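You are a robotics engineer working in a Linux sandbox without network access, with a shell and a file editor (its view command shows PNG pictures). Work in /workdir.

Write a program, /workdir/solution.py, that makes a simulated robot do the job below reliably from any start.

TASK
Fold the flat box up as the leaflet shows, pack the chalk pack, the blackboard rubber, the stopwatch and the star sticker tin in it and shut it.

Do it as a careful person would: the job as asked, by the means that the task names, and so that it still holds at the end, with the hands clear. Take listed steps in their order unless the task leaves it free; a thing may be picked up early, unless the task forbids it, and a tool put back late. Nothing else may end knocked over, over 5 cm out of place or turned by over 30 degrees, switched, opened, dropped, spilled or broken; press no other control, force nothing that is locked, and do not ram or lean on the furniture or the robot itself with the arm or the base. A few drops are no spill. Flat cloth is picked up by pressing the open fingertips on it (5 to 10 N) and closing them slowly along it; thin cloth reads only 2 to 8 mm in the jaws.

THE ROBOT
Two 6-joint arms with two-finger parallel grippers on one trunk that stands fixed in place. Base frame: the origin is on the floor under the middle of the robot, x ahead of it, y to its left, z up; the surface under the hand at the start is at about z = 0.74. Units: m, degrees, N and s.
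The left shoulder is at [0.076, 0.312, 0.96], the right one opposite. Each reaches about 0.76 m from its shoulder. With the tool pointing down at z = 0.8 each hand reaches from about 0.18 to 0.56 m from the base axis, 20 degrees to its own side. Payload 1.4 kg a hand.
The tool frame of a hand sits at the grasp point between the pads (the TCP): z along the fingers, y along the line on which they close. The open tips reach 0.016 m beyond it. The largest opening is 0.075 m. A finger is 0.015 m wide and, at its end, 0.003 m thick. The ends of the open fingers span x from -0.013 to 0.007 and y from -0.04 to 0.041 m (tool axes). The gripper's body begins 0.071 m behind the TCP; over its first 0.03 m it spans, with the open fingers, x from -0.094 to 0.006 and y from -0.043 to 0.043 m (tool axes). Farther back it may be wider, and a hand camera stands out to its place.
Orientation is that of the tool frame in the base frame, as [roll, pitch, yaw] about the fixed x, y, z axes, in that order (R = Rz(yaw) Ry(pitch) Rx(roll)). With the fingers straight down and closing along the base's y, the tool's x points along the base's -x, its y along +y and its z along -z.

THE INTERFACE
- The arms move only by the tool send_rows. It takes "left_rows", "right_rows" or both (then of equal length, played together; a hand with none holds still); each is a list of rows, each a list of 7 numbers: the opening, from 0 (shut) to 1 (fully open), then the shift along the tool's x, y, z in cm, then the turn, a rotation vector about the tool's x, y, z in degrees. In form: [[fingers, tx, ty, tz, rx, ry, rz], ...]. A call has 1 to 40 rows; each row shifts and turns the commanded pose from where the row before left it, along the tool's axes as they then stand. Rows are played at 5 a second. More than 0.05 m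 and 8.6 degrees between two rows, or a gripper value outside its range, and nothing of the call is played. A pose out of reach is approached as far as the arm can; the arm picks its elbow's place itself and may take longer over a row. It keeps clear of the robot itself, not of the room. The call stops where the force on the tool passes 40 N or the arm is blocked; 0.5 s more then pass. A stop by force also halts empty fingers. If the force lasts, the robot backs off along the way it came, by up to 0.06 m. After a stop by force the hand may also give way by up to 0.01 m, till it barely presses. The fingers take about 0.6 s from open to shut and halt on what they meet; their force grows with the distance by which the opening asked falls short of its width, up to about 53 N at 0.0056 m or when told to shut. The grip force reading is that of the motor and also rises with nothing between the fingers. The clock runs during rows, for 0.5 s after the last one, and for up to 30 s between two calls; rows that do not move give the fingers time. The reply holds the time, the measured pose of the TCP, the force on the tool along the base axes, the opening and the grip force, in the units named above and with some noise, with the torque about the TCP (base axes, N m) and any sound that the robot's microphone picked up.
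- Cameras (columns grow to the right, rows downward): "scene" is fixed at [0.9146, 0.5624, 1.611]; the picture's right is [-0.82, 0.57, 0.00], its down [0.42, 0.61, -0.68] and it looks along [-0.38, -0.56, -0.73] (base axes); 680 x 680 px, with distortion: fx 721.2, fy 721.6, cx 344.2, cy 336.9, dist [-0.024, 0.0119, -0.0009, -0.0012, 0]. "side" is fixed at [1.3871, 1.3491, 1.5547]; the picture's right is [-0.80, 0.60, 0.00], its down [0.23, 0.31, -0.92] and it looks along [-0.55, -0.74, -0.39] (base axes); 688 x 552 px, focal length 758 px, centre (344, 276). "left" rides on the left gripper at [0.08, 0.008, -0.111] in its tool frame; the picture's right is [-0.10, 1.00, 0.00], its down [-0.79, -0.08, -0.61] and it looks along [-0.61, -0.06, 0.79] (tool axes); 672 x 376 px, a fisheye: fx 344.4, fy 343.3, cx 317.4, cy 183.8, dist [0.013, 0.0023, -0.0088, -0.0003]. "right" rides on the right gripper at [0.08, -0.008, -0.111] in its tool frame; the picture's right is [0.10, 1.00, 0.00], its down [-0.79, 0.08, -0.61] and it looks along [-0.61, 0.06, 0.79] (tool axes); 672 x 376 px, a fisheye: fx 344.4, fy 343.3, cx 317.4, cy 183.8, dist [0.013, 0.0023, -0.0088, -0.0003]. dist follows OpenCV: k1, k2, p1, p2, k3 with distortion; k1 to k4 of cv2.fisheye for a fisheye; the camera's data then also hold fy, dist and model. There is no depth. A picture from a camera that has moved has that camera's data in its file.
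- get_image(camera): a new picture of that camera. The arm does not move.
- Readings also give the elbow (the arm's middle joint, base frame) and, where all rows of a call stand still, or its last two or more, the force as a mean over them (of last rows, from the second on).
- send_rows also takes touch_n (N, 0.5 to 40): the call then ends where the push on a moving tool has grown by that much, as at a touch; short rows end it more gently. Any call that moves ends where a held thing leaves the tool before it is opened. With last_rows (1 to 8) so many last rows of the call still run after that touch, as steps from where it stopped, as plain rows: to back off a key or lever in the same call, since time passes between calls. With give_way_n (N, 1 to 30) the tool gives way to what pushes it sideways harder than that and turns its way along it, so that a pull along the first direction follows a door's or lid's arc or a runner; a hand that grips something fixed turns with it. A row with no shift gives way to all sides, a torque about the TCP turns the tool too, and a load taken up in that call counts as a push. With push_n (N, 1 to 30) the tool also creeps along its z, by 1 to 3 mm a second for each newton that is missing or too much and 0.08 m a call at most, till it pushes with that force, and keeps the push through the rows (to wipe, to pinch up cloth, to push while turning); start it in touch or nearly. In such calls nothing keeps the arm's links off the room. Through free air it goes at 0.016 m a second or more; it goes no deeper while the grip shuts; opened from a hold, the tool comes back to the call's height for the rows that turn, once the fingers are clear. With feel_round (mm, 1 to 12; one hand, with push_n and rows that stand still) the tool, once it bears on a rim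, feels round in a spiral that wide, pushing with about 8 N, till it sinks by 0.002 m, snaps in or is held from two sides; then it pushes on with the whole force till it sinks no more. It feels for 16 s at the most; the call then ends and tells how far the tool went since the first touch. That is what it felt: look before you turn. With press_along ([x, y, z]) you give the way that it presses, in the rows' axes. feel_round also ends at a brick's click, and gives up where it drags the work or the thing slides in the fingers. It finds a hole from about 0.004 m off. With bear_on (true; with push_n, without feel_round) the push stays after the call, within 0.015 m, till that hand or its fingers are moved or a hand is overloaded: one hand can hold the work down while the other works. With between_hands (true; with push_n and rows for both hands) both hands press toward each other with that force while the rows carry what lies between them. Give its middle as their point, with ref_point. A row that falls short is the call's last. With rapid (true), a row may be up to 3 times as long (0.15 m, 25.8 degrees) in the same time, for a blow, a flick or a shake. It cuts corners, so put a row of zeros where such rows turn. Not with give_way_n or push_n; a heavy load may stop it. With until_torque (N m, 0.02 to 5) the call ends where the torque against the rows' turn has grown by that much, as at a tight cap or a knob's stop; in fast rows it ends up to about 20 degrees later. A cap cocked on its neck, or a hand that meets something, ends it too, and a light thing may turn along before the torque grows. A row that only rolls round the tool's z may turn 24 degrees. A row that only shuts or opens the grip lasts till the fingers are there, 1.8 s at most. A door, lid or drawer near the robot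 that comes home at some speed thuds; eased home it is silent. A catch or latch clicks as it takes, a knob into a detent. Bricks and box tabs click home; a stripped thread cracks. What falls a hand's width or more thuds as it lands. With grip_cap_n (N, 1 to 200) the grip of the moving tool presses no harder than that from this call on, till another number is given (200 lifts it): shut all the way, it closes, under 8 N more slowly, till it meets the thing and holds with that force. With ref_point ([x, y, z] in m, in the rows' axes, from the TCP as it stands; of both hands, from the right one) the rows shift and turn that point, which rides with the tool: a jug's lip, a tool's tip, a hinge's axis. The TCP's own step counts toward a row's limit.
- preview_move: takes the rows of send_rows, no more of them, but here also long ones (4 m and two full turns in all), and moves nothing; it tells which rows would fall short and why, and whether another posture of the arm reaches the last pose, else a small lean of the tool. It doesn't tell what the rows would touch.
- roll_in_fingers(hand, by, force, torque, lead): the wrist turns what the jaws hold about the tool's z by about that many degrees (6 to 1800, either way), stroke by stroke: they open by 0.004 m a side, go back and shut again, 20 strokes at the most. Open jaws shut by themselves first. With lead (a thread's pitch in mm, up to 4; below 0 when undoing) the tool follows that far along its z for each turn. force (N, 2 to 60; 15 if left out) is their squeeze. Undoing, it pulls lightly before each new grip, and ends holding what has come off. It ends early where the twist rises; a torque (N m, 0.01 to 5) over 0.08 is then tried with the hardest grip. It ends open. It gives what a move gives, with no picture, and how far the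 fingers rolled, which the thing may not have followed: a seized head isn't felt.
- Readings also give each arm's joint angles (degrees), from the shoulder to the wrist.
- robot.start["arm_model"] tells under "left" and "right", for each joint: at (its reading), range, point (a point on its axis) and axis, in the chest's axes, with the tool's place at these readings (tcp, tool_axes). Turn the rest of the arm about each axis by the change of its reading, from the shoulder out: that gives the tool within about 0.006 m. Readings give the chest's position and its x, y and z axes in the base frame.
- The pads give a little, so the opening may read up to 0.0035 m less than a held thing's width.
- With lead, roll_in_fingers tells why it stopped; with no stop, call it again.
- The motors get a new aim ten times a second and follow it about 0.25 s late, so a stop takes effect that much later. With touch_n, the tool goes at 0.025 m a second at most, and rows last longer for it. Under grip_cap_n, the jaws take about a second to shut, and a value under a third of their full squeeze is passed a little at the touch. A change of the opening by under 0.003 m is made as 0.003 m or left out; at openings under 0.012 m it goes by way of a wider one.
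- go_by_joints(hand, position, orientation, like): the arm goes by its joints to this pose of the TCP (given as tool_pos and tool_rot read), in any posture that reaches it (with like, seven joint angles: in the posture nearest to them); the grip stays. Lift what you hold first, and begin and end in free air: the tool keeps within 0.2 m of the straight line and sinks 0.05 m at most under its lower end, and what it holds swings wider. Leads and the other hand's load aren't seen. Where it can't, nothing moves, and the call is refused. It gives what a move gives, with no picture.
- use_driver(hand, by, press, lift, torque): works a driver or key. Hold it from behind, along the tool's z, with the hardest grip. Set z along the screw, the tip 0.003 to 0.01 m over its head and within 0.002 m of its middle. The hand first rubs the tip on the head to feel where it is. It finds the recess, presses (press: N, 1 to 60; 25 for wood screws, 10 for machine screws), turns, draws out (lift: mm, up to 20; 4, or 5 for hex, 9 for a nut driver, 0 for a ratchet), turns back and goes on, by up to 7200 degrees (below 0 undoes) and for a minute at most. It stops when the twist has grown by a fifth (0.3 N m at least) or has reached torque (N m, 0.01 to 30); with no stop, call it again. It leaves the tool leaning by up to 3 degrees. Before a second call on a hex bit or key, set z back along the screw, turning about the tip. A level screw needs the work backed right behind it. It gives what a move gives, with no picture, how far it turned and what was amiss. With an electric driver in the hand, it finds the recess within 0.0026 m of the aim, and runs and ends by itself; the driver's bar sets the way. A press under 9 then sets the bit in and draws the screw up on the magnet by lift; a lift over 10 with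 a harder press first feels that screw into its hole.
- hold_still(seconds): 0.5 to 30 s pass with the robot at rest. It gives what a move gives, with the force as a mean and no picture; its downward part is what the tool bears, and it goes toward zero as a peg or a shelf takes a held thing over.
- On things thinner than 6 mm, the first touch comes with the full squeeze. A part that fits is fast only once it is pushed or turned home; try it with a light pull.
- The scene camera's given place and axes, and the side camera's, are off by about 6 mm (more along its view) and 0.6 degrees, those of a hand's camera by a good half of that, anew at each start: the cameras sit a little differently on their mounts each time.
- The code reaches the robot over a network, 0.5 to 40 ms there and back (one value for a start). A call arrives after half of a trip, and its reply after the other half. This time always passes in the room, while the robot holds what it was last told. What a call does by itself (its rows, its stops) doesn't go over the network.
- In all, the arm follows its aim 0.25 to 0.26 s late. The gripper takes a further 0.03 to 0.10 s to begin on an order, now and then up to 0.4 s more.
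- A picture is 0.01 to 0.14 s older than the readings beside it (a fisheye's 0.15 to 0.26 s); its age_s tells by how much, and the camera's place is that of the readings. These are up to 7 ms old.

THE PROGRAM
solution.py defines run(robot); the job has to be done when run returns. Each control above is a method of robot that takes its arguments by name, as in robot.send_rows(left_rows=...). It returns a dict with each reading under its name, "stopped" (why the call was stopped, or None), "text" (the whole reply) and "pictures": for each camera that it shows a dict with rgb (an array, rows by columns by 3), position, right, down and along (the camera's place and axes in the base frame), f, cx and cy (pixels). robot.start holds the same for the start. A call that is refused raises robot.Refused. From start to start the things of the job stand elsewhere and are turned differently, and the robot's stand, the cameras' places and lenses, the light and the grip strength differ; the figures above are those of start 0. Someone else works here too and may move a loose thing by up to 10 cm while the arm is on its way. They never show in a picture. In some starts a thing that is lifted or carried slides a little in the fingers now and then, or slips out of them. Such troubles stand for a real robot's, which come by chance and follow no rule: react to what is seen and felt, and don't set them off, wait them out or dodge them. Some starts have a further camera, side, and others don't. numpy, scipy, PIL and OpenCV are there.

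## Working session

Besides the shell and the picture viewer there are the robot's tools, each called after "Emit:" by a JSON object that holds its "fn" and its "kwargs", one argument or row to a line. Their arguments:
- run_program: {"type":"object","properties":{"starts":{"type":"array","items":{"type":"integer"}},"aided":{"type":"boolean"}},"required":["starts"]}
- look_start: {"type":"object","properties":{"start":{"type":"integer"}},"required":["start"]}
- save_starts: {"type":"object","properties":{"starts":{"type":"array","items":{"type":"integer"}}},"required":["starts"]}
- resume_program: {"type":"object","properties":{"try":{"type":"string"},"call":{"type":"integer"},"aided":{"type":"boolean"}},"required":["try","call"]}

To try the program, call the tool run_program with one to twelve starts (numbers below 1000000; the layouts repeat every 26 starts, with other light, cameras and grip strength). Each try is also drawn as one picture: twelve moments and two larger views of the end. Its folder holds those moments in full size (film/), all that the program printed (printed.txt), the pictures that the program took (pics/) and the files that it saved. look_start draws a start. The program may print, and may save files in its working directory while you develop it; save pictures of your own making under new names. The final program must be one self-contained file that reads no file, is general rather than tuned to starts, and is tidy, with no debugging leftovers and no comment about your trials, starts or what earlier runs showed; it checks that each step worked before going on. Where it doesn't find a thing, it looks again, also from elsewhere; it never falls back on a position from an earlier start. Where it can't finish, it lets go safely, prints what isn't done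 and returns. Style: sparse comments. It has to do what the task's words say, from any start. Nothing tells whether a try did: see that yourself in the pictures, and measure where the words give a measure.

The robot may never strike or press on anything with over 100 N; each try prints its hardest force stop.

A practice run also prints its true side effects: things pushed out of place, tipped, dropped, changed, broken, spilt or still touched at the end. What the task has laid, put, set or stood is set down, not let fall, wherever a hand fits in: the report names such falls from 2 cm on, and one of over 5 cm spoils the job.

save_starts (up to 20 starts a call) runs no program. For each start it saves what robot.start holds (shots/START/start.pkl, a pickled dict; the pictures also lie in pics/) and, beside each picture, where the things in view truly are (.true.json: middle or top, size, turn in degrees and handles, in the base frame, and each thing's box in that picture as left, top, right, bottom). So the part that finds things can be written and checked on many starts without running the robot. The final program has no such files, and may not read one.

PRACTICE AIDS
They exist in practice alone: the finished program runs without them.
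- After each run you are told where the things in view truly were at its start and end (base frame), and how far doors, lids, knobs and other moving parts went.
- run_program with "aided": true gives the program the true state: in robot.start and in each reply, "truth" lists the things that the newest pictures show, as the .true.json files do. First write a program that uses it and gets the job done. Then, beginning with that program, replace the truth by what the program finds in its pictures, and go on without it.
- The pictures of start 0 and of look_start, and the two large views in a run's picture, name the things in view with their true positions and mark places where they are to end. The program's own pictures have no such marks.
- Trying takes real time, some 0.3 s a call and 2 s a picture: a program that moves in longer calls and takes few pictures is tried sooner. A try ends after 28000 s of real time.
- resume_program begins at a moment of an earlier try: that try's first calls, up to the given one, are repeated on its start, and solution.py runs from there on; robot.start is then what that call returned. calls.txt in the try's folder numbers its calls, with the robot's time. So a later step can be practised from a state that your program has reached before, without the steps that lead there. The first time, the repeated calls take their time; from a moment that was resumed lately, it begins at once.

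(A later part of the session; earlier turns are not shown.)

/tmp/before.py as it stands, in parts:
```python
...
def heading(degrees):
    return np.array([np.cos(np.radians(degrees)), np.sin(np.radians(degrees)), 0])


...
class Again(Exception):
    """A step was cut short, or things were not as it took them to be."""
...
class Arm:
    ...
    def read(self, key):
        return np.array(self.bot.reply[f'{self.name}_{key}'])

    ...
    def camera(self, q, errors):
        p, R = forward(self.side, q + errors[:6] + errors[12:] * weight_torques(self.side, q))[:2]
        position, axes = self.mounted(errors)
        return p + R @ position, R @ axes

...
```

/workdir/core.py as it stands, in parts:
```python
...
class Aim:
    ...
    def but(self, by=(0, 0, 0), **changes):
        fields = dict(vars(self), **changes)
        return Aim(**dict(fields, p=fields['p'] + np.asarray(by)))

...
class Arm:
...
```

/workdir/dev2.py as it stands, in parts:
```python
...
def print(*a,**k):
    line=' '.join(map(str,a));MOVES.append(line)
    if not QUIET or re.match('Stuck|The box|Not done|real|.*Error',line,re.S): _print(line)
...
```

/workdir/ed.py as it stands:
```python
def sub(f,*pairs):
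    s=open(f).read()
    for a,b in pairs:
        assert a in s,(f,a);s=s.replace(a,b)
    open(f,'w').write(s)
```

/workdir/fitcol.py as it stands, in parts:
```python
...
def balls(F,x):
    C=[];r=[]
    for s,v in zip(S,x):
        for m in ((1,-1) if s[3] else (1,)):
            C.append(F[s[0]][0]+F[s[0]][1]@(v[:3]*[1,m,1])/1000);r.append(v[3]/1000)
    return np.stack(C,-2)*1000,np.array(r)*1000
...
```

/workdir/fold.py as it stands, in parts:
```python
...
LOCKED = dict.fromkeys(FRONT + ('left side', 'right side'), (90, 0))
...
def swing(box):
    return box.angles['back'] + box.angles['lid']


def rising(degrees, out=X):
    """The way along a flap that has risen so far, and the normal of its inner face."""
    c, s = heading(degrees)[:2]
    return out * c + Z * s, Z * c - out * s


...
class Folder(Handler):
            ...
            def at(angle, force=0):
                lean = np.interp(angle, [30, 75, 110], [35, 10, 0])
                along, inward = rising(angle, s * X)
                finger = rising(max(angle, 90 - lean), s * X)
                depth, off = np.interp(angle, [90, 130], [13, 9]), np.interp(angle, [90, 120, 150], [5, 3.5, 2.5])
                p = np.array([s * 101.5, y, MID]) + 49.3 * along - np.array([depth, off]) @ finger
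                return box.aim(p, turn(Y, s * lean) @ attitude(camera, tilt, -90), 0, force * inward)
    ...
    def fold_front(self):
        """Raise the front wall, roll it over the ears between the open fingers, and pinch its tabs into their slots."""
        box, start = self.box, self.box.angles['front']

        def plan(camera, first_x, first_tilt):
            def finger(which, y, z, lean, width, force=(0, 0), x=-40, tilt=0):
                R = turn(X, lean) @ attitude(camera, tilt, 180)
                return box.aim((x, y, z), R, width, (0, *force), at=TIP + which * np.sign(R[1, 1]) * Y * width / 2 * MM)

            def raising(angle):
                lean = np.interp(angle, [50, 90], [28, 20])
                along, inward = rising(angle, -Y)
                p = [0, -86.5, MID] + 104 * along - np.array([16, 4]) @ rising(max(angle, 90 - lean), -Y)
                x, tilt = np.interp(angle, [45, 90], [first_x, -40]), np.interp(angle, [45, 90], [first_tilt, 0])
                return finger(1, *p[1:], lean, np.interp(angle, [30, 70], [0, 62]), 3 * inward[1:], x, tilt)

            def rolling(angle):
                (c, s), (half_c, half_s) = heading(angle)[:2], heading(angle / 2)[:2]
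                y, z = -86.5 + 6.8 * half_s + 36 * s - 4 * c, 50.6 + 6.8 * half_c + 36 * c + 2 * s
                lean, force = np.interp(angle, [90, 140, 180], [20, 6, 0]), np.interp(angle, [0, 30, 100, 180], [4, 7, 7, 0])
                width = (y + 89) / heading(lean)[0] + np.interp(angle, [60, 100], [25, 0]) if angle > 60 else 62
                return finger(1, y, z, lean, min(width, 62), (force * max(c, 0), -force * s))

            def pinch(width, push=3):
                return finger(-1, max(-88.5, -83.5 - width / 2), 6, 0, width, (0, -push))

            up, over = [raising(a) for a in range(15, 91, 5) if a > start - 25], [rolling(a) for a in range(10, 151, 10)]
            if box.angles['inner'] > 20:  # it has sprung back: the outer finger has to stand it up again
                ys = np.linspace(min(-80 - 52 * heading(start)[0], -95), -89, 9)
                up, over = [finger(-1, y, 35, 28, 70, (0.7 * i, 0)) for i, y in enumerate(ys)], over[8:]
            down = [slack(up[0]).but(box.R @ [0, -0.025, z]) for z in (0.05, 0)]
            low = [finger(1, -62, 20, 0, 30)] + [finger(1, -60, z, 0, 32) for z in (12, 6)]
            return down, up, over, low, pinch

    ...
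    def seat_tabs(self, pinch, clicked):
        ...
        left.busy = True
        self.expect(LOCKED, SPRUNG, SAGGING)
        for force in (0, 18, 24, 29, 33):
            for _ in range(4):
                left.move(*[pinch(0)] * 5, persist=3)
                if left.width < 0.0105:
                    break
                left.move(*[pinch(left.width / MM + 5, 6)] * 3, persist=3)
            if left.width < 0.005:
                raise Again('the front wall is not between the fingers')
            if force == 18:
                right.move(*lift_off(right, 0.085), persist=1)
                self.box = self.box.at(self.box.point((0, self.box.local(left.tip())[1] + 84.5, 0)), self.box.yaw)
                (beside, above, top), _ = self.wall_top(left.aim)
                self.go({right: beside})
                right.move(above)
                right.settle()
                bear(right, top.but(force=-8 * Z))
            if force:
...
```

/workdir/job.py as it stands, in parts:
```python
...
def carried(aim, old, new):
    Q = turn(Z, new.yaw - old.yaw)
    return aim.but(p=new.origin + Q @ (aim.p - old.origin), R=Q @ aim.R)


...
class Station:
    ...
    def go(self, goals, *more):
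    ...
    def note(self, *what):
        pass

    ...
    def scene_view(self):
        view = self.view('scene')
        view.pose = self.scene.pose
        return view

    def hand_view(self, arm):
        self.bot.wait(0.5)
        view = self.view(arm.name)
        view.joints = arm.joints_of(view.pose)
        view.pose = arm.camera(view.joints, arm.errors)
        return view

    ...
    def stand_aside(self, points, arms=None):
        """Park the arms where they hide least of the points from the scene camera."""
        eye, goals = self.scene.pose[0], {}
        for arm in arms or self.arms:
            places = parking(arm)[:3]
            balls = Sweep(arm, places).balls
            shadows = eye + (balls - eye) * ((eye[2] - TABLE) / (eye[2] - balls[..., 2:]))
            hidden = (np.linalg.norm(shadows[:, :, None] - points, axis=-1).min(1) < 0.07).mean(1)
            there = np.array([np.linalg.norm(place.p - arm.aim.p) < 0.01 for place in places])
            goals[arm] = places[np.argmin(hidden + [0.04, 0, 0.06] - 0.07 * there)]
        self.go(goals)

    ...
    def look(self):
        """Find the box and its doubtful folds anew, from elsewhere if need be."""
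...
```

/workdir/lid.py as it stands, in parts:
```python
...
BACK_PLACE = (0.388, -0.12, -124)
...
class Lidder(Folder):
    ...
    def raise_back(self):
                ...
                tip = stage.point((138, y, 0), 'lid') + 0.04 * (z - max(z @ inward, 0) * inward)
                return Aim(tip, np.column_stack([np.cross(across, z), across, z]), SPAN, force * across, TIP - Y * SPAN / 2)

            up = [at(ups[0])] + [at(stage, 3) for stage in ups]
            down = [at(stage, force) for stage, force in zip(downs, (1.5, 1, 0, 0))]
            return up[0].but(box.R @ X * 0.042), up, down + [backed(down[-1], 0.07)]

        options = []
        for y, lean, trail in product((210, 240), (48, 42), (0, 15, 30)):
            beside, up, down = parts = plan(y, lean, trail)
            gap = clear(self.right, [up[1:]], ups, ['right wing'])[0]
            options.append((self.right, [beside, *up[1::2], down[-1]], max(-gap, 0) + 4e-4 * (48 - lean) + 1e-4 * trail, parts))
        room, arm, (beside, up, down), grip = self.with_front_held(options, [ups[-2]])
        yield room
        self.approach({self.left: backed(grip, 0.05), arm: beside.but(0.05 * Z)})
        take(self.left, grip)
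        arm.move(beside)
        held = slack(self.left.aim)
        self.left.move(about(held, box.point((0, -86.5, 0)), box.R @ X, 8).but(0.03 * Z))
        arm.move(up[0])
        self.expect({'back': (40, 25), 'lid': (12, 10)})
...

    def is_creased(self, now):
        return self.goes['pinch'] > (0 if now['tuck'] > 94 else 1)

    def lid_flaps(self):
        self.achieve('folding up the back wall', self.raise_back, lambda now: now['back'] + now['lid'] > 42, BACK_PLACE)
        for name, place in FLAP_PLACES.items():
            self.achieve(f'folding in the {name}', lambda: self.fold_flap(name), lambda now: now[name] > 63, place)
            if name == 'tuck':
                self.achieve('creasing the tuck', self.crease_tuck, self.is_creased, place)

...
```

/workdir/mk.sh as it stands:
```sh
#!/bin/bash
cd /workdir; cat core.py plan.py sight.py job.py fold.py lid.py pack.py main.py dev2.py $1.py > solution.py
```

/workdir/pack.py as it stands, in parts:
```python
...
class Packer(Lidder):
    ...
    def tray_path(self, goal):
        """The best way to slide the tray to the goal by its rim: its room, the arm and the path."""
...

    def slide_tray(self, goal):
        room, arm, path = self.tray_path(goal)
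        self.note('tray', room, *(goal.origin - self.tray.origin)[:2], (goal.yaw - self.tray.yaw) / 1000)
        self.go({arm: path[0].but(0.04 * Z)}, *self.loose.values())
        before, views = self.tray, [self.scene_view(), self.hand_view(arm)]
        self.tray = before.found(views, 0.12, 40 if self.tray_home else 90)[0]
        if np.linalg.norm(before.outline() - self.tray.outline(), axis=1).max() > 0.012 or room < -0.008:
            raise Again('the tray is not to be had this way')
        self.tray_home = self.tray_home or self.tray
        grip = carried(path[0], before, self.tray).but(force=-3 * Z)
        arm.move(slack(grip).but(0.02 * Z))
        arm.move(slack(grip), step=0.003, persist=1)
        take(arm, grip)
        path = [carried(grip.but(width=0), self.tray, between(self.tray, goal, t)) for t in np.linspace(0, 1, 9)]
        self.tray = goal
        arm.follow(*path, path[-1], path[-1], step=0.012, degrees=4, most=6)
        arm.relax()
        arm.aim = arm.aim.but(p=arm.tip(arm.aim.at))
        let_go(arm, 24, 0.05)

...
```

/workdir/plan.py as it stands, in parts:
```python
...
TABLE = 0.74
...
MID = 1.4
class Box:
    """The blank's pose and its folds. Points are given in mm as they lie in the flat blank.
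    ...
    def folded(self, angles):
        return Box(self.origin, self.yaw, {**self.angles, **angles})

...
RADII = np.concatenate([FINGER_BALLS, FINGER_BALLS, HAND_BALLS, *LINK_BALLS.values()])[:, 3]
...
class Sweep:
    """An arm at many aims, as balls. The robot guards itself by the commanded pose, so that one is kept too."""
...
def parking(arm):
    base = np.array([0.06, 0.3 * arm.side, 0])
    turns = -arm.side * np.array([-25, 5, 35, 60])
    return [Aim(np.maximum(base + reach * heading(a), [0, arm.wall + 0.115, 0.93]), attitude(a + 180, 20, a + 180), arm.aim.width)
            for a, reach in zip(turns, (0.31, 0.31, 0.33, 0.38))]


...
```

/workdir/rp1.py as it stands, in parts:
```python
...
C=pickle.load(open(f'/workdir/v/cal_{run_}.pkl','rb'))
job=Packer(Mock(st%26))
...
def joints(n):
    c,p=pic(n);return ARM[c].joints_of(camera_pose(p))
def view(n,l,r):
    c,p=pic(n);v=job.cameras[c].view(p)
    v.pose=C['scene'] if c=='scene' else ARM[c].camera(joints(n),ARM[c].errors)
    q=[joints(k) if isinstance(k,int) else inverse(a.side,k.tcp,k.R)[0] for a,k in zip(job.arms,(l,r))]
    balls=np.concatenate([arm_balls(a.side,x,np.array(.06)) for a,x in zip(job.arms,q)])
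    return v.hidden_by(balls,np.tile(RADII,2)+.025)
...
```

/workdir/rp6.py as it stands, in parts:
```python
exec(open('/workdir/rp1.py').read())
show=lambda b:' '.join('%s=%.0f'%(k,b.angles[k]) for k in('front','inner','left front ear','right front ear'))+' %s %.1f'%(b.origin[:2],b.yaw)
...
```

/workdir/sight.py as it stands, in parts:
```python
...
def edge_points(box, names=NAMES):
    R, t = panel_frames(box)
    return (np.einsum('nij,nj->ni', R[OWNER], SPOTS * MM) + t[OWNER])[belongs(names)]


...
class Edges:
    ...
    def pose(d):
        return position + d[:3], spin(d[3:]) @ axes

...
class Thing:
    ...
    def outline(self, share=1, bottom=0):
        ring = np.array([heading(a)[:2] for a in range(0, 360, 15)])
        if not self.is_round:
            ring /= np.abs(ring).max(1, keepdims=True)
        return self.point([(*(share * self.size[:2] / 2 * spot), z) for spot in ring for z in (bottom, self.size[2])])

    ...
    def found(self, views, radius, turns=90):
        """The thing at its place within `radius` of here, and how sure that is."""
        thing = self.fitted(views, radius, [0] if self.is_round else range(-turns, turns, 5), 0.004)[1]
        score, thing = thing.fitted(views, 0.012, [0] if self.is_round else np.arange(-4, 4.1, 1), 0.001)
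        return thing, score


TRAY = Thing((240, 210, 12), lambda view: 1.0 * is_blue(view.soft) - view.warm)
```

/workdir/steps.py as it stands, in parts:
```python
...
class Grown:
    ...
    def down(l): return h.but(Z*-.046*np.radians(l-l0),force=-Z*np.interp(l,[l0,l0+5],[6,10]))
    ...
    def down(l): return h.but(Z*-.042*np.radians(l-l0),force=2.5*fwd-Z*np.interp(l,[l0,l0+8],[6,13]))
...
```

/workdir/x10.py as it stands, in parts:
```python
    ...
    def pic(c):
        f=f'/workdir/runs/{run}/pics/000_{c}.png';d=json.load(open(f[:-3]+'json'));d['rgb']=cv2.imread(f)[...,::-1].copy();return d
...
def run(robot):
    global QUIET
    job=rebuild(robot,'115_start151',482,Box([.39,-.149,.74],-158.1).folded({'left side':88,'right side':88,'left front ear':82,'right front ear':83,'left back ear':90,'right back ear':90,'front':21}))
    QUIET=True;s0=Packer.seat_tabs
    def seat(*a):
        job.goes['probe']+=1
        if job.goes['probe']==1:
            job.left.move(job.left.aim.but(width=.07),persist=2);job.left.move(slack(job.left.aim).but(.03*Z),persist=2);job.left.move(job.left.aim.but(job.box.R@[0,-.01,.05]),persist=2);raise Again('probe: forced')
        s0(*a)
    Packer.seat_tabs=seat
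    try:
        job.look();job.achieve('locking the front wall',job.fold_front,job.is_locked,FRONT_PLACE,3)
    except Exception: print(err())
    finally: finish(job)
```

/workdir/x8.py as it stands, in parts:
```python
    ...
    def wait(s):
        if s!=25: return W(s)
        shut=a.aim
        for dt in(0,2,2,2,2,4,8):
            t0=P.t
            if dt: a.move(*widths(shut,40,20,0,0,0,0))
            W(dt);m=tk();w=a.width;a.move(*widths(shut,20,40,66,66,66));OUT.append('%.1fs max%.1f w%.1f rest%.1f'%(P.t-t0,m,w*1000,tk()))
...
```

```bash
cd /workdir; python - <<'E'
from ed import sub
sub('fold.py',("""                up, over = [finger(-1, y, 35, 28, 70, (0.7 * i, 0)) for i, y in enumerate(ys)], over[8:]
""","""                up = [finger(-1, y, 35, 28, 70, (0.5 * i, 0)) for i, y in enumerate(ys)]
                over = over[8:] * (box.angles['inner'] < 62)
"""))
s=open('x10.py').read()
a,b=s.index("    QUIET=True;s0="),s.index("    try:\n        job.look()")
s=s[:a]+"""    QUIET=True;f0=Arm.follow
    def follow(a,*p,**k):
        f0(a,*p,**k);job.goes['probe']+=1
        if job.goes['probe']==2:
            job.bot.wait(6);raise Again('probe: forced')
    Arm.follow=follow
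"""+s[b:].replace("FRONT_PLACE,3","FRONT_PLACE,2")
open('x10.py','w').write(s)
sub('fold.py',("over = over[8:] * (box.angles['inner'] < 62)","over = over[8:] if box.angles['inner'] < 62 else []"))
E
cat > rp7.py <<'E'
exec(open('/workdir/rp1.py').read())
T0=TRAY.at((.442,.231,.74),-33);sh=lambda t:(t.origin[:2].round(3),t.yaw)
for n in(1176,1190,1204):
    c,p=pic(n);S=job.cameras[c].view(p);S.pose=C['scene']
    c,p=pic(n+3);S2=job.cameras[c].view(p);S2.pose=C['scene']
    c,p=pic(n+5);H=job.cameras[c].view(p);H.pose=job.left.camera(joints(n+5),job.left.errors)
    a=T0.found([S],.2,40);b=a[0].found([S2,H],.12,40);h=a[0].found([H],.12,40);print(sh(a[0]),a[1],sh(b[0]),b[1],sh(h[0]),h[1],flush=True)
eye=job.scene.pose[0];print(eye)
for name,points in(('tray',T0.outline()),('box',edge_points(Box([.355,-.095,.74],-113).folded({**dict.fromkeys(LOCKED,90),'back':40,'lid':10})))):
  for arm in job.arms:
    places=parking(arm);balls=Sweep(arm,places).balls;zoom=(eye[2]-TABLE)/(eye[2]-balls[...,2:])
    d=np.linalg.norm((eye+(balls-eye)*zoom)[:,:,None]-points,axis=-1)
    print(name,arm.name,(d.min(1)<.07).mean(1),(d<zoom*RADII[:,None]+.03).any(1).mean(1),(d<zoom*(RADII[:,None]+.02)+.015).any(1).mean(1))
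E
(python rp7.py 115_start152 > v/rp7.txt 2>&1 &); ./mk.sh x10
```

```text
(no output)
```

Emit:
{"fn": "resume_program", "kwargs": {
  "try": "115_start151",
  "call": 482,
  "aided": true
}}

```text
start 151: the program ran to its end; ended at 1033 s after 200 calls; force stops 0; side effects: none; picture: runs/119_start151/film.png
truly, at the start (base frame, m): flat box middle [0.382, -0.114, 0.741], turned -128.0 degrees; chalk pack middle [0.654, 0.284, 0.754], turned -44.0 degrees; flat box inside top [0.383, -0.115, 0.743], turned -128.0 degrees; blackboard rubber middle [0.587, 0.219, 0.754], turned -51.0 degrees; stopwatch middle [0.732, 0.202, 0.753], turned -37.0 degrees; star sticker tin middle [0.661, 0.138, 0.753], turned -62.0 degrees; flat box front wall middle [0.294, -0.046, 0.741], turned to -0.0 degrees (shut 90.0, open 0.0); flat box wall top middle [0.272, -0.029, 0.741], turned to -0.0 degrees (shut 90.0, open 0.0); flat box inner wall middle [0.25, -0.013, 0.741], turned to -0.0 degrees (shut 90.0, open 0.0); flat box right front ear middle [0.216, -0.145, 0.741], turned to -0.0 degrees (shut 90.0, open 0.0); flat box right side middle [0.305, -0.214, 0.741], turned to 0.0 degrees (shut 90.0, open 0.0); flat box left front ear middle [0.37, 0.054, 0.741], turned to -0.0 degrees (shut 90.0, open 0.0); flat box left side middle [0.459, -0.014, 0.741], turned to 0.0 degrees (shut 90.0, open 0.0); flat box back wall middle [0.47, -0.182, 0.741], turned to -0.0 degrees (shut 90.0, open 0.0); flat box right back ear middle [0.393, -0.282, 0.741], turned to 0.0 degrees (shut 90.0, open 0.0); flat box left back ear middle [0.547, -0.082, 0.741], turned to 0.0 degrees (shut 90.0, open 0.0)
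truly, at the end (base frame, m): flat box middle [0.389, -0.117, 0.741], turned -134.0 degrees; chalk pack middle [0.654, 0.284, 0.754], turned -44.0 degrees; flat box inside top [0.39, -0.119, 0.743], turned -134.0 degrees; blackboard rubber middle [0.587, 0.219, 0.754], turned -51.0 degrees; stopwatch middle [0.732, 0.202, 0.753], turned -37.0 degrees; star sticker tin middle [0.661, 0.138, 0.753], turned -62.0 degrees; flat box inner wall middle [0.302, -0.035, 0.81], turned to 28.4 degrees (shut 90.0, open 0.0); flat box wall top middle [0.303, -0.036, 0.783], turned to 10.7 degrees (shut 90.0, open 0.0); flat box right back ear middle [0.397, -0.229, 0.767], turned to 89.7 degrees (shut 90.0, open 0.0); flat box back wall middle [0.469, -0.194, 0.742], turned to 1.0 degrees (shut 90.0, open 0.0); flat box front wall middle [0.315, -0.047, 0.761], turned to 51.7 degrees (shut 90.0, open 0.0); flat box left back ear middle [0.504, -0.117, 0.771], turned to 90.0 degrees (shut 90.0, open 0.0); flat box left front ear middle [0.38, -0.001, 0.772], turned to 83.5 degrees (shut 90.0, open 0.0); flat box right side middle [0.318, -0.192, 0.766], turned to 87.1 degrees (shut 90.0, open 0.0); flat box lid middle [0.546, -0.267, 0.742], turned to -1.3 degrees (shut 90.0, open 0.0); flat box right front ear middle [0.276, -0.112, 0.767], turned to 85.1 degrees (shut 90.0, open 0.0)
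truly, parts that move: flat box front wall turns from 90 (shut) to 0 (open) degrees: -0 at the start, -0 to 90.6 on the way, 51.7 at the end; flat box wall top turns from 90 (shut) to 0 (open) degrees: -0 at the start, -6.6 to 97.7 on the way, 10.7 at the end; flat box inner wall turns from 90 (shut) to 0 (open) degrees: -0 at the start, -0 to 98 on the way, 28.4 at the end; flat box right front ear turns from 90 (shut) to 0 (open) degrees: -0 at the start, -0 to 94.8 on the way, 85.1 at the end; flat box right side turns from 90 (shut) to 0 (open) degrees: 0 at the start, 0 to 90.5 on the way, 87.1 at the end; flat box left front ear turns from 90 (shut) to 0 (open) degrees: -0 at the start, -0 to 93.3 on the way, 83.5 at the end; flat box left side turns from 90 (shut) to 0 (open) degrees: 0 at the start, 0 to 90.3 on the way, 78 at the end; flat box back wall turns from 90 (shut) to 0 (open) degrees: -0 at the start, -0 to 1 on the way, 1 at the end
real s 365 cpu 86  fw:c!
```

```bash
cd /workdir; cat v/rp7.txt; sed -n '/probe: forced/,$p' runs/119_start151/moves.txt | sed -E 's/\|r \([0-9]+,-?[0-9]+,-?[0-9]\) F\([^)]*\) w0//; s/ (LB|RB|LF|RF|Ls|Rs)=[0-9]+//g; s/^  \. //' | cut -c1-150 | head -60
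```

```text
(array([0.44 , 0.234]), np.float64(-34.0)) 0.26339382 (array([0.432, 0.226]), np.float64(-32.0)) 0.39548832 (array([0.426, 0.225]), np.float64(-35.0)) 0.2755328
(array([0.44 , 0.234]), np.float64(-34.0)) 0.26774848 (array([0.432, 0.227]), np.float64(-32.0)) 0.4002971 (array([0.427, 0.224]), np.float64(-35.0)) 0.27620602
(array([0.44 , 0.233]), np.float64(-34.0)) 0.26898 (array([0.432, 0.226]), np.float64(-32.0)) 0.4049642 (array([0.427, 0.224]), np.float64(-35.0)) 0.27617317
[ 0.071 -0.706  1.443]
tray left [0.    0.    0.125 0.458] [0.    0.    0.042 0.375] [0.    0.    0.083 0.375]
tray right [0.    0.104 0.833 0.292] [0.542 0.167 0.708 0.208] [0.708 0.375 0.854 0.25 ]
box left [0. 0. 0. 0.] [0. 0. 0. 0.] [0. 0. 0. 0.]
box right [0.181 0.331 0.    0.   ] [0.103 0.203 0.    0.   ] [0.352 0.335 0.    0.   ]
    probe: forced
#531 d(-4,10)-1 F=74 I=37 T70 |l (-40,-64,78) F(1,-3,-2) w44 
#533 d(-4,10)-1 F=52 I=29 T57 |l (-43,-80,116) F(0,-3,-3) w75 
#535 d(-4,10)-1 F=52 I=29 T57 |r (45,2,44) F(-5,0,-2) w13
#537 d(-4,10)-1 F=52 I=29 T57 |r (45,1,114) F(1,0,-3) w74
#544 d(-4,8)-1 I=29 T57 |l (-161,-557,203) F(-4,1,2) w75
#546 d(-4,8)-1 I=29 T57 |r (68,106,204) F(-2,1,-1) w74
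#549 d(-4,8)-1 F=52 I=29 T57 |r (-51,-9,142) F(4,1,1) w74
#553 d(-5,8)-1 |l (5,-263,145) F(-1,2,1) w75
  look v5 s0.75 (389,-151,-158) #555 t879 d(-5,8)-1/90/89/88/86 F=53/52 I=30/29
    left 20 22 -16
    left 20 22 5
    left 20 20 10
    left 20 23 17
    left 20 22 5
    left 20 22 11
    left 20 25 -2
    left 20 21 4
    left 20 23 6
    left 20 22 -17
    left 20 21 9
    left 20 22 -11
    left 20 22 6
    left 20 22 -1
    left 20 22 13
    left 20 22 14
    left 20 25 -7
#557 d(-5,8)-1 |l (-165,-558,206) F(-2,1,-1) w75
#559 d(-5,8)-1 |r (102,-25,94) F(-1,0,0) w39
#563 d(-5,8)-1 |r (103,-25,28) F(-1,-2,4) w39
#565 d(-2,8)-1 |r (104,-25,26) F(1,-1,2) w2
#567 d(2,11)-2 |r (104,-24,25) F(2,-1,4) w2
#569 d(2,12)-2 |r (102,-24,84) F(1,0,-3) w30
  look v2 s0.82 (379,-108,-131) #572 t921 d(-2,11)-1
    left 20 23 -8
    left 20 22 4
    left 20 21 16
    left 20 24 -5
    left 20 23 -1
    left 20 21 17
    left 20 22 0
    left 20 20 -8
    left 20 22 16
    left 20 22 -2
    left 20 22 -4
    left 20 23 -8
#574 d(-2,11)-1 |l (-40,-112,113) F(-2,1,2) w70
#576 d(-2,11)-1 |r (33,3,77) F(-2,0,0) w0
#580 d(-2,11)-1 
#582 d(-2,11)-1 
#584 d(-1,10)-1 |l (-38,-137,33) F(-1,1,3) w70 
#586 d(-1,10)-1 I=29 T57 |l (-41,-108,32) F(1,-6,0) w70 
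#588 d(-1,10)-1 F=74 I=29 T57 |l (-40,-100,34) F(0,-7,1) w70 
#590 d(-1,10)-1 F=89 I=29 T57 |l (-42,-90,36) F(0,-7,1) w70 
#592 d(-1,12)-1 I=54 T96 |l (-40,-61,40)e(0,-16,-11) F(0,-8,7) w57 
#594 d(-1,12)-1 F=64 I=54 T95 |l (-40,-58,37)e(0,-11,0) F(-2,-10,7) w57 
#596 d(-1,12)-1 F=80 I=46 T83 |l (-39,-49,39)e(1,5,13) F(-1,-8,9) w57 
#598 d(-1,12)-1 F=81 I=46 T83 |l (-39,-50,38)e(1,8,16) F(-1,-9,11) w57 
#600 d(-1,12)-1 F=78 I=50 T90 |l (-39,-53,33)e(1,7,27) F(-1,-2,12) w57 
#602 d(-1,12)-1 F=73 I=54 T92 |l (-40,-90,29)e(0,-2,23) F(-1,-7,18) w57 
```

```bash
cd /workdir; python - <<'E'
from ed import sub
sub('fold.py',
("""        box, start = self.box, self.box.angles['front']

        def plan(camera, first_x""","""        box, start = self.box, self.box.angles['front']
        bent = 2 * box.angles['inner']  # left over from a try that has sprung back

        def plan(camera, first_x"""),
("""                p = [0, -86.5, MID] + 104 * along - np.array([16, 4]) @ rising(max(angle, 90 - lean), -Y)
""","""                edge = [0, -86.5, MID] + 50 * along + 54 * rising(angle + bent, -Y)[0]
                p = edge - np.array([16, 4]) @ rising(max(angle + bent, 90 - lean), -Y)
"""),
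("""            up, over = [raising(a) for a in range(15, 91, 5) if a > start - 25], [rolling(a) for a in range(10, 151, 10)]
            if box.angles['inner'] > 20:  # it has sprung back: the outer finger has to stand it up again
                ys = np.linspace(min(-80 - 52 * heading(start)[0], -95), -89, 9)
                up = [finger(-1, y, 35, 28, 70, (0.5 * i, 0)) for i, y in enumerate(ys)]
                over = over[8:] if box.angles['inner'] < 62 else []
""","""            up = [raising(a) for a in range(15, 91, 5) if a > min(start, 90) - 25]
            if bent > 75:  # then it takes the outer finger to stand it up
                ys = np.linspace(min(-80 - 52 * heading(start)[0], -95), -89, 9)
                up = [finger(-1, y, 35, 35, 70, (0.5 * i, 0)) for i, y in enumerate(ys)]
            over = [rolling(a) for a in range(10, 151, 10) if bent < 124 and a > min(bent, 85)]
"""),
("""            if left.width < 0.005:
                raise Again('the front wall is not between the fingers')
""","""            if not 0.005 < left.width < 0.025:
                raise Again('the front wall is not flat between the fingers')
"""))
sub('job.py',
("""            shadows = eye + (balls - eye) * ((eye[2] - TABLE) / (eye[2] - balls[..., 2:]))
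            hidden = (np.linalg.norm(shadows[:, :, None] - points, axis=-1).min(1) < 0.07).mean(1)
""","""            zoom = (eye[2] - TABLE) / (eye[2] - balls[..., 2:])
            gaps = np.linalg.norm((eye + (balls - eye) * zoom)[:, :, None] - points, axis=-1) - zoom * RADII[:, None]
            hidden = (gaps.min(1) < 0.035).mean(1)
"""))
sub('pack.py',
("""    def slide_tray(self, goal):
        room, arm, path = self.tray_path(goal)
        self.note('tray', room, *(goal.origin - self.tray.origin)[:2], (goal.yaw - self.tray.yaw) / 1000)
        self.go({arm: path[0].but(0.04 * Z)}, *self.loose.values())
        before, views = self.tray, [self.scene_view(), self.hand_view(arm)]
        self.tray = before.found(views, 0.12, 40 if self.tray_home else 90)[0]
        if np.linalg.norm(before.outline() - self.tray.outline(), axis=1).max() > 0.012 or room < -0.008:
            raise Again('the tray is not to be had this way')
        self.tray_home = self.tray_home or self.tray
        grip = carried(path[0], before, self.tray).but(force=-3 * Z)
""","""    def reach_for_tray(self, goal):
        \"\"\"Go to the tray's rim and have a closer look; gives the arm and its grip.\"\"\"
        for tolerance in (0.012, 0.02):
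            room, arm, path = self.tray_path(goal)
            self.note('tray', room, *(goal.origin - self.tray.origin)[:2], (goal.yaw - self.tray.yaw) / 1000)
            self.go({arm: path[0].but(0.04 * Z)}, *self.loose.values())
            before, views = self.tray, [self.scene_view(), self.hand_view(arm)]
            self.tray = before.found(views, 0.12, 40 if self.tray_home else 90)[0]
            off = np.linalg.norm(before.outline() - self.tray.outline(), axis=1).max()
            if off > 0.04 or room < -0.008:
                break
            if off < tolerance:
                return arm, carried(path[0], before, self.tray).but(force=-3 * Z)
        raise Again('the tray is not to be had this way')

    def slide_tray(self, goal):
        arm, grip = self.reach_for_tray(goal)
        self.tray_home = self.tray_home or self.tray
"""))
sub('lid.py',
("""        for y, lean, trail in product((210, 240), (48, 42), (0, 15, 30)):
""","""        for y, lean, trail in product([240] if swing(box) > 20 else [210, 240], (48, 42), (0, 15, 30)):
"""),
("""            options.append((self.right, [beside, *up[1::2], down[-1]], max(-gap, 0) + 4e-4 * (48 - lean) + 1e-4 * trail, parts))
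""","""            cost = max(-gap, 0) + 4e-4 * (48 - lean) + 1e-4 * (trail + 240 - y)
            options.append((self.right, [beside, *up[1::2], down[-1]], cost, parts))
"""),
("""    def is_creased(self, now):""","""    def is_raised(self, now):
        return now['back'] + now['lid'] > (42 if self.goes['setback'] < 2 else 34)

    def is_creased(self, now):"""),
("lambda now: now['back'] + now['lid'] > 42, BACK_PLACE","self.is_raised, BACK_PLACE"))
E
grep -n "inner" plan.py | head; ./mk.sh x10
```

```text
13:        'inner': ('top', -Y, 142.4, (-98.5, 98.5, -190.5, -142.4)),
35:    The front wall's narrow top is taken to be folded as far as the inner wall.
62:            fold = turn(np.cross(out, Z), self.angles['inner' if name == 'top' else name])
```

Emit:
{"fn": "resume_program", "kwargs": {
  "try": "115_start151",
  "call": 482,
  "aided": true
}}

```text
start 151: the program ran to its end; ended at 997 s after 175 calls; force stops 0; side effects: none; picture: runs/120_start151/film.png
truly, at the start (base frame, m): flat box middle [0.382, -0.114, 0.741], turned -128.0 degrees; chalk pack middle [0.654, 0.284, 0.754], turned -44.0 degrees; flat box inside top [0.383, -0.115, 0.743], turned -128.0 degrees; blackboard rubber middle [0.587, 0.219, 0.754], turned -51.0 degrees; stopwatch middle [0.732, 0.202, 0.753], turned -37.0 degrees; star sticker tin middle [0.661, 0.138, 0.753], turned -62.0 degrees; flat box front wall middle [0.294, -0.046, 0.741], turned to -0.0 degrees (shut 90.0, open 0.0); flat box wall top middle [0.272, -0.029, 0.741], turned to -0.0 degrees (shut 90.0, open 0.0); flat box inner wall middle [0.25, -0.013, 0.741], turned to -0.0 degrees (shut 90.0, open 0.0); flat box right front ear middle [0.216, -0.145, 0.741], turned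 to -0.0 degrees (shut 90.0, open 0.0); flat box right side middle [0.305, -0.214, 0.741], turned to 0.0 degrees (shut 90.0, open 0.0); flat box left front ear middle [0.37, 0.054, 0.741], turned to -0.0 degrees (shut 90.0, open 0.0); flat box left side middle [0.459, -0.014, 0.741], turned to 0.0 degrees (shut 90.0, open 0.0); flat box back wall middle [0.47, -0.182, 0.741], turned to -0.0 degrees (shut 90.0, open 0.0); flat box right back ear middle [0.393, -0.282, 0.741], turned to 0.0 degrees (shut 90.0, open 0.0); flat box left back ear middle [0.547, -0.082, 0.741], turned to 0.0 degrees (shut 90.0, open 0.0)
truly, at the end (base frame, m): flat box middle [0.405, -0.207, 0.741], turned -168.0 degrees; chalk pack middle [0.654, 0.284, 0.754], turned -44.0 degrees; flat box inside top [0.406, -0.208, 0.743], turned -168.0 degrees; blackboard rubber middle [0.587, 0.219, 0.754], turned -51.0 degrees; stopwatch middle [0.732, 0.202, 0.753], turned -37.0 degrees; star sticker tin middle [0.661, 0.138, 0.753], turned -62.0 degrees; flat box right side middle [0.305, -0.228, 0.766], turned to 86.3 degrees (shut 90.0, open 0.0); flat box right back ear middle [0.349, -0.304, 0.768], turned to 89.7 degrees (shut 90.0, open 0.0); flat box right front ear middle [0.315, -0.138, 0.768], turned to 83.3 degrees (shut 90.0, open 0.0); flat box inner wall middle [0.376, -0.071, 0.788], turned to 1.8 degrees (shut 90.0, open 0.0); flat box back wall middle [0.429, -0.315, 0.742], turned to 1.2 degrees (shut 90.0, open 0.0); flat box left back ear middle [0.501, -0.271, 0.771], turned to 90.0 degrees (shut 90.0, open 0.0); flat box wall top middle [0.377, -0.076, 0.761], turned to 59.5 degrees (shut 90.0, open 0.0); flat box front wall middle [0.382, -0.099, 0.75], turned to 19.1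 degrees (shut 90.0, open 0.0); flat box left side middle [0.51, -0.184, 0.766], turned to 78.0 degrees (shut 90.0, open 0.0); flat box left front ear middle [0.464, -0.095, 0.771], turned to 63.2 degrees (shut 90.0, open 0.0)
truly, parts that move: flat box front wall turns from 90 (shut) to 0 (open) degrees: -0 at the start, -0 to 90.7 on the way, 19.1 at the end; flat box wall top turns from 90 (shut) to 0 (open) degrees: -0 at the start, -0 to 102.9 on the way, 59.5 at the end; flat box inner wall turns from 90 (shut) to 0 (open) degrees: -0 at the start, -9.6 to 13.9 on the way, 1.8 at the end; flat box right front ear turns from 90 (shut) to 0 (open) degrees: -0 at the start, -0 to 94.8 on the way, 83.3 at the end; flat box right side turns from 90 (shut) to 0 (open) degrees: 0 at the start, 0 to 90.5 on the way, 86.3 at the end; flat box left front ear turns from 90 (shut) to 0 (open) degrees: -0 at the start, -0 to 94.4 on the way, 63.2 at the end; flat box left side turns from 90 (shut) to 0 (open) degrees: 0 at the start, 0 to 90.3 on the way, 78 at the end; flat box back wall turns from 90 (shut) to 0 (open) degrees: -0 at the start, -0 to 3.6 on the way, 1.2 at the end
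real s 318 cpu 77  fw:!
```

```bash
cd /workdir; sed -n '/probe: forced/,$p' runs/120_start151/moves.txt | grep -v '^    left' | sed -E 's/\|r \([0-9]+,-?[0-9]+,-?[0-9]\) F\([^)]*\) w0//; s/ (LB|RB|LF|RF|Ls|Rs)=[0-9]+//g; s/^  \. //' | cut -c1-150 | tail -n +9 | head -60
```

```text
#553 d(-5,8)-1 |l (57,-101,190) F(2,-4,-2) w75
  look v5 s0.75 (390,-149,-158) #555 t875 d(-5,8)-1/90?/89/88/86 F=52/52 I=34/33
#557 d(-5,8)-1 |l (-40,-161,125) F(-2,4,0) w0
#559 d(-5,8)-1 |r (34,2,76) F(3,2,2) w0
#563 d(-5,8)-1 
#565 d(-5,8)-1 
#567 d(-5,8)-1 |l (-40,-154,64) F(1,1,2) w0 
#569 d(-5,8)-1 F=52 I=33 T57 |l (-43,-103,85) F(2,-4,0) w15 
#571 d(-5,8)-1 F=50 I=33 T57 |l (-40,-93,82) F(3,-6,0) w39 
#573 d(-5,8)-1 F=50 I=33 T57 |l (-40,-77,76) F(5,-7,0) w62 
#575 d(-5,8)-1 F=50 I=33 T57 |l (-39,-60,68) F(5,-10,2) w62 
#577 d(-5,8)-1 F=52 I=33 T57 |l (-39,-59,66) F(2,-8,1) w62 
#579 d(-5,8)-1 F=11 I=34 T60 |l (-39,-84,25) F(2,-8,3) w56 
#581 d(-4,9)-1 F=16 I=44 T78 |l (-39,-88,26)e(1,-43,-25) F(1,-12,4) w47 
#583 d(-4,9)-1 F=91 I=16 T40 |l (-39,-44,62)e(1,4,24) F(3,-14,8) w35 
#585 d(-4,9)-1 F=91 I=18 T46 |l (-39,-45,56)e(1,9,30) F(2,-14,11) w36 
#587 d(-4,9)-1 F=81 I=20 T43 |l (-40,-60,57)e(0,-1,35) F(0,-1,2) w30  STOP 1 (left hand): the held thing left the tool; 
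#589 d(-4,9)-1 F=81 I=21 T46 |l (-40,-59,52)e(0,0,30) F(-2,-2,15) w31 
#591 d(-4,9)-1 F=51 T84 |l (-40,-77,37)e(0,-17,31) F(-1,-9,13) w32 
#593 d(-4,9)-1 F=0 I=51 T96 |l (-40,-132,5)e(0,-43,-1) F(1,-12,10) w32 
#595 d(-5,10)-1 F=1 I=50 T103 |l (-40,-130,6)e(0,-41,0) F(-6,7,6) w17 
#597 d(-6,10)-0 F=3 I=50 T103 |l (-40,-126,6)e(0,-43,0) F(1,-5,8) w13 
#599 d(-6,10)-0 F=0 I=51 T98 |l (-39,-132,3)e(1,-44,-3) F(4,-14,8) w19 
#601 d(-6,10)-0 F=4 I=50 T103 |l (-39,-126,6)e(1,-43,0) F(-5,4,8) w12 
#603 d(-6,10)-0 F=0 I=51 T98 |l (-38,-132,3)e(2,-44,-3) F(4,-15,9) w18 
#605 d(-7,11)+0 F=4 I=50 T102 |l (-39,-127,6)e(1,-43,0) F(-4,5,8) w11 
#607 d(-7,11)+0 F=0 I=51 T99 |l (-38,-132,3)e(2,-44,-3) F(3,-12,8) w18 
#609 d(-7,11)+0 F=3 I=50 T102 |l (-38,-127,5)e(2,-44,-1) F(-4,4,8) w12 
#611 d(-7,11)+0 F=1 I=50 T97 |l (-37,-133,2)e(3,-44,-4) F(2,-14,8) w18 
#613 d(-7,11)+0 F=1 I=50 T99 |l (-38,-131,4)e(2,-43,-2) F(-4,3,7) w16 
#615 d(-7,11)+0 F=6 I=49 T100 |l (-38,-129,6)e(2,-45,0) F(2,-10,6) w9 
#617 d(-26,53)+7 tilt8 F=8 I=48 B=4 T95 |l (-41,-93,3)e(-1,-10,-3) F(3,-9,2) w7 |r (33,1,85) F(1,0,-3) w0
#619 d(-26,63)+7 tilt8 F=8 I=48 B=4 T94 |l (-41,-84,3)e(-1,-9,-3) F(3,-10,3) w6 |r (54,15,166) F(0,0,-2) w0
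#621 d(-25,67)+6 tilt10 F=10 I=47 T91 |l (-42,-79,3)e(-2,-5,-3) F(4,-8,3) w5 |r (139,-96,238) F(-2,0,1) w0
#623 d(-24,69)+5 tilt10 F=10 I=46 T90 |l (-43,-78,3)e(-3,-4,-3) F(3,-8,2) w4 |r (115,-82,101) F(2,0,0) w0
#625 d(-22,69)+4 tilt11 F=11 I=46 T89 |l (-43,-78,3)e(-3,-3,-3) F(2,-6,3) w4 |r (85,-82,69) F(3,0,1) w0
#627 d(-20,68)+4 tilt11 F=11 I=46 T89 |l (-43,-78,3)e(-3,-3,-3) F(1,-4,3) w4 |r (82,-82,70) F(4,2,1) w0
#629 d(-16,68)+3 tilt11 F=11 I=45 T88 |l (-43,-78,3)e(-3,-3,-3) F(2,-5,3) w3 |r (96,-78,41)e(14,5,-12) F(1,-1,0) w0
#631 d(-15,68)+2 tilt11 F=11 I=45 T88 |l (-43,-77,3) F(2,-5,4) w3 |r (117,-71,25)e(21,7,-16) F(0,1,3) w0
    the fingertip has slid off the front wall
#633 d(-14,70)+1 tilt8 F=8 I=45 T87 |l (-44,-75,4) F(1,-6,3) w2 |r (135,-69,63) F(0,2,-3) w13
#635 d(-14,70)+1 tilt8 F=8 I=45 T87 |l (-44,-75,4) F(2,-5,4) w2 |r (135,-69,117) F(0,-1,-2) w74
#637 d(7,68)-9 F=19 I=32 T62 |l (-47,-68,40)e(-3,7,-8) F(0,-1,-2) w14
#639 d(7,68)-9 F=19 I=31 T60 |l (-45,-70,103) F(5,-10,-3) w75
#646 d(7,68)-9 F=19 I=31 T60 |l (-160,-542,186) F(-4,1,2) w75
#648 d(7,68)-9 F=19 I=31 T60 |r (70,113,199) F(6,-2,-3) w74
#651 d(-6,6)-1 F=19 I=31 T60 |r (80,30,173) F(2,1,-1) w74
#655 d(-5,9)-1 |l (-34,-292,175) F(5,-6,-2) w75
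  look v3 s0.72 (397,-200,-167) #657 t996 d(-6,9)-1/78/86/63/83 F=53/19 I=34/31
GiveUp('locking the front wall')
real s 318 cpu 77  fw:!
```

```bash
cd /workdir && ls && cat fin.py && wc -l core.py plan.py sight.py job.py fold.py lid.py pack.py main.py
```

```text
a1.py
a2.py
a3.py
an7.py
an8.py
an9.py
bak
cal0.py
cal1.py
cal14.pkl
cal14b.pkl
cal2.py
cl.py
core.py
cs.py
dbg1.py
dev.py
dev2.py
devbot.py
e1.py
e10.py
e11.py
e12.py
e13.py
e2.py
e3.py
e4.py
e5.py
e6.py
e7.py
e8.py
e9.py
ed.py
ends.py
ev.sh
f.sh
fin.py
fit0.py
fit1.py
fit14.pkl
fitcol.py
fitcol2.py
fitcol3.py
fold.py
g.sh
inbox.py
it.py
it2.py
it3.py
it4.py
it5.py
it6.py
it7.py
it8.py
it9.py
job.py
kin0.py
lay.py
lg.py
lg2.py
lg3.py
lg4.py
lg5.py
lg6.py
lg7.py
lg8.py
lib0.py
lib1.py
lid.py
main.py
mem.py
mk.sh
mock.py
mock2.py
mos.py
old_core.py
old_plan.py
p1.py
pack.py
pics
places.py
plan.py
rp0.py
rp1.py
rp2.py
rp3.py
rp4.py
rp5.py
rp6.py
rp7.py
runs
sc.py
sc2.py
sc3.py
scan1.py
scan2.py
scan3.py
scan4.py
scan5.py
scan6.py
sheet.py
shots
show.py
sight.py
solution.py
st1.py
start0
steps.py
sv1.py
sv2.py
sv3.py
sv4.py
sv5.py
sv6.py
t1.py
t2.py
t3.py
t4.py
t5.py
t5.sh
t6.py
t7.py
t7.sh
t8.py
t9.py
tl.py
tr.py
v
vt.py
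wb1.py
x1.py
x10.py
x2.py
x3.py
x4.py
x5.py
x6.py
x7.py
x8.py
x9.py
import re,ast,sys
HEAD='''"""Fold the flat mailer box, pack the four things from the tray into it, and shut it.

The flat blank serves first as a target to calibrate the arms and cameras. From then on a model of the box
(its place and the angle of each fold) is fitted to the pictures after every step, and a step is repeated
till the pictures show it done. Between steps the box is moved to where both arms have room for the next one.
"""
'''
src=HEAD+''.join(open(f+'.py').read() for f in 'core plan sight job fold lid pack main'.split())
src=src.replace("    def note(self, *what):\n        pass\n\n","")
src=re.sub(r"( as reason):\n +self\.note\(reason\)\n",":\n",src)
src=re.sub(r"\n +self\.note\(.*\)(?=\n)","",src)
src=src.replace("def do_job(job):\n","def run(robot):\n    job = Packer(robot)\n").replace("\n\ndef run(robot):\n    do_job(Packer(robot))\n","")
assert 'note(' not in src and 'do_job' not in src
open('solution.py','w').write(src)
tree=ast.parse(src)
from collections import Counter
used=Counter()
for n in ast.walk(tree):
    if isinstance(n,ast.Name) and isinstance(n.ctx,ast.Load): used[n.id]+=1
    if isinstance(n,ast.Attribute) and isinstance(n.ctx,ast.Load): used[n.attr]+=1
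for n in ast.walk(tree):
    names=[]
    if isinstance(n,(ast.FunctionDef,ast.ClassDef)): names=[n.name]
    if isinstance(n,(ast.Import,ast.ImportFrom)): names=[a.asname or a.name for a in n.names]
    if isinstance(n,ast.Name) and isinstance(n.ctx,ast.Store): names=[n.id]
    if isinstance(n,ast.Attribute) and isinstance(n.ctx,ast.Store): names=[n.attr]
    for k in names:
        if not used[k] and k not in('_','run','__init__'): print('unused',k,n.lineno)
for f in ast.walk(tree):
    if isinstance(f,ast.FunctionDef):
        loads={n.id for n in ast.walk(f) if isinstance(n,ast.Name) and isinstance(n.ctx,ast.Load)}
        for n in ast.walk(f):
            if isinstance(n,ast.Name) and isinstance(n.ctx,ast.Store) and n.id not in loads and n.id!='_': print('local unused',f.name,n.id,n.lineno)
        for a in f.args.args:
            if a.arg not in loads and a.arg not in('self','_'): print('arg unused',f.name,a.arg,f.lineno)
print(len(src.split('\n')),'lines; long:',[i+1 for i,l in enumerate(src.split('\n')) if len(l)>135])
   317 core.py
   239 plan.py
   565 sight.py
   286 job.py
   555 fold.py
   291 lid.py
   368 pack.py
    23 main.py
  2644 total
```

```bash
cd /workdir && grep -n "bent\|def \|SAGGING" fold.py | head -120
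```

```text
9:SAGGING = {**SPRUNG, 'front': (25, 15), 'inner': (50, 15)}
14:def hand_of(name):
18:def swing(box):
22:def rising(degrees, out=X):
28:def tray_gap(tray, points):
33:def bear(arm, spot):
44:def lift_off(arm, height=0.07):
49:def take(arm, grip, press=0):
58:def let_go(arm, width=30, distance=0.055):
64:    def whims(self, count):
68:    def holder(self, arm, worker, spots, boxes, force):
83:    def teamwork(self, options, find_holder, most=3):
100:    def with_spot_held(self, options, spots, boxes, force):
103:    def front_grips(self):
107:    def front_holder(self, arm, worker, boxes=()):
116:    def clearance(self, box, origins):
127:    def drawback(self, box, origins, place):
133:    def room_at(self, box, step):
139:    def better_place(self, step, place, snags):
153:    def drag(self, goal):
170:        def merit(pair):
187:    def wall_grips(self):
199:    def haul(self, arm, goal):
209:    def carry(self, goal):
230:    def free_hands(self):
241:    def achieve(self, what, step, done, place, tries=6):
270:    def lift_blank(self):
274:        def plan(camera, y):
275:            def outer(p, lean, force=(0, 0, 0), width=75):
279:            def rim(angle, radius=252.3, over=0):
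282:            def hooked(angle, width=75):
308:        def in_line(arm, worker, push):
330:    def fold_side(self, name):
335:        def plan(camera, y, tilt):
336:            def at(angle, force=0):
352:        def in_line(arm, worker, push):
376:    def fold_ear(self, name, top):
381:        def plan(flip, slant):
408:    def start_front(self, tilt=52):
431:    def fold_front(self):
434:        bent = 2 * box.angles['inner']  # left over from a try that has sprung back
436:        def plan(camera, first_x, first_tilt):
437:            def finger(which, y, z, lean, width, force=(0, 0), x=-40, tilt=0):
441:            def raising(angle):
444:                edge = [0, -86.5, MID] + 50 * along + 54 * rising(angle + bent, -Y)[0]
445:                p = edge - np.array([16, 4]) @ rising(max(angle + bent, 90 - lean), -Y)
449:            def rolling(angle):
456:            def pinch(width, push=3):
460:            if bent > 75:  # then it takes the outer finger to stand it up
463:            over = [rolling(a) for a in range(10, 151, 10) if bent < 124 and a > min(bent, 85)]
483:        self.expect(SPRUNG, SAGGING, UNLOCKED)
497:    def seat_tabs(self, pinch, clicked):
501:        self.expect(LOCKED, SPRUNG, SAGGING)
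529:    def wall_top(self, pinch):
540:    def is_locked(self, now):
543:    def walls(self):
```

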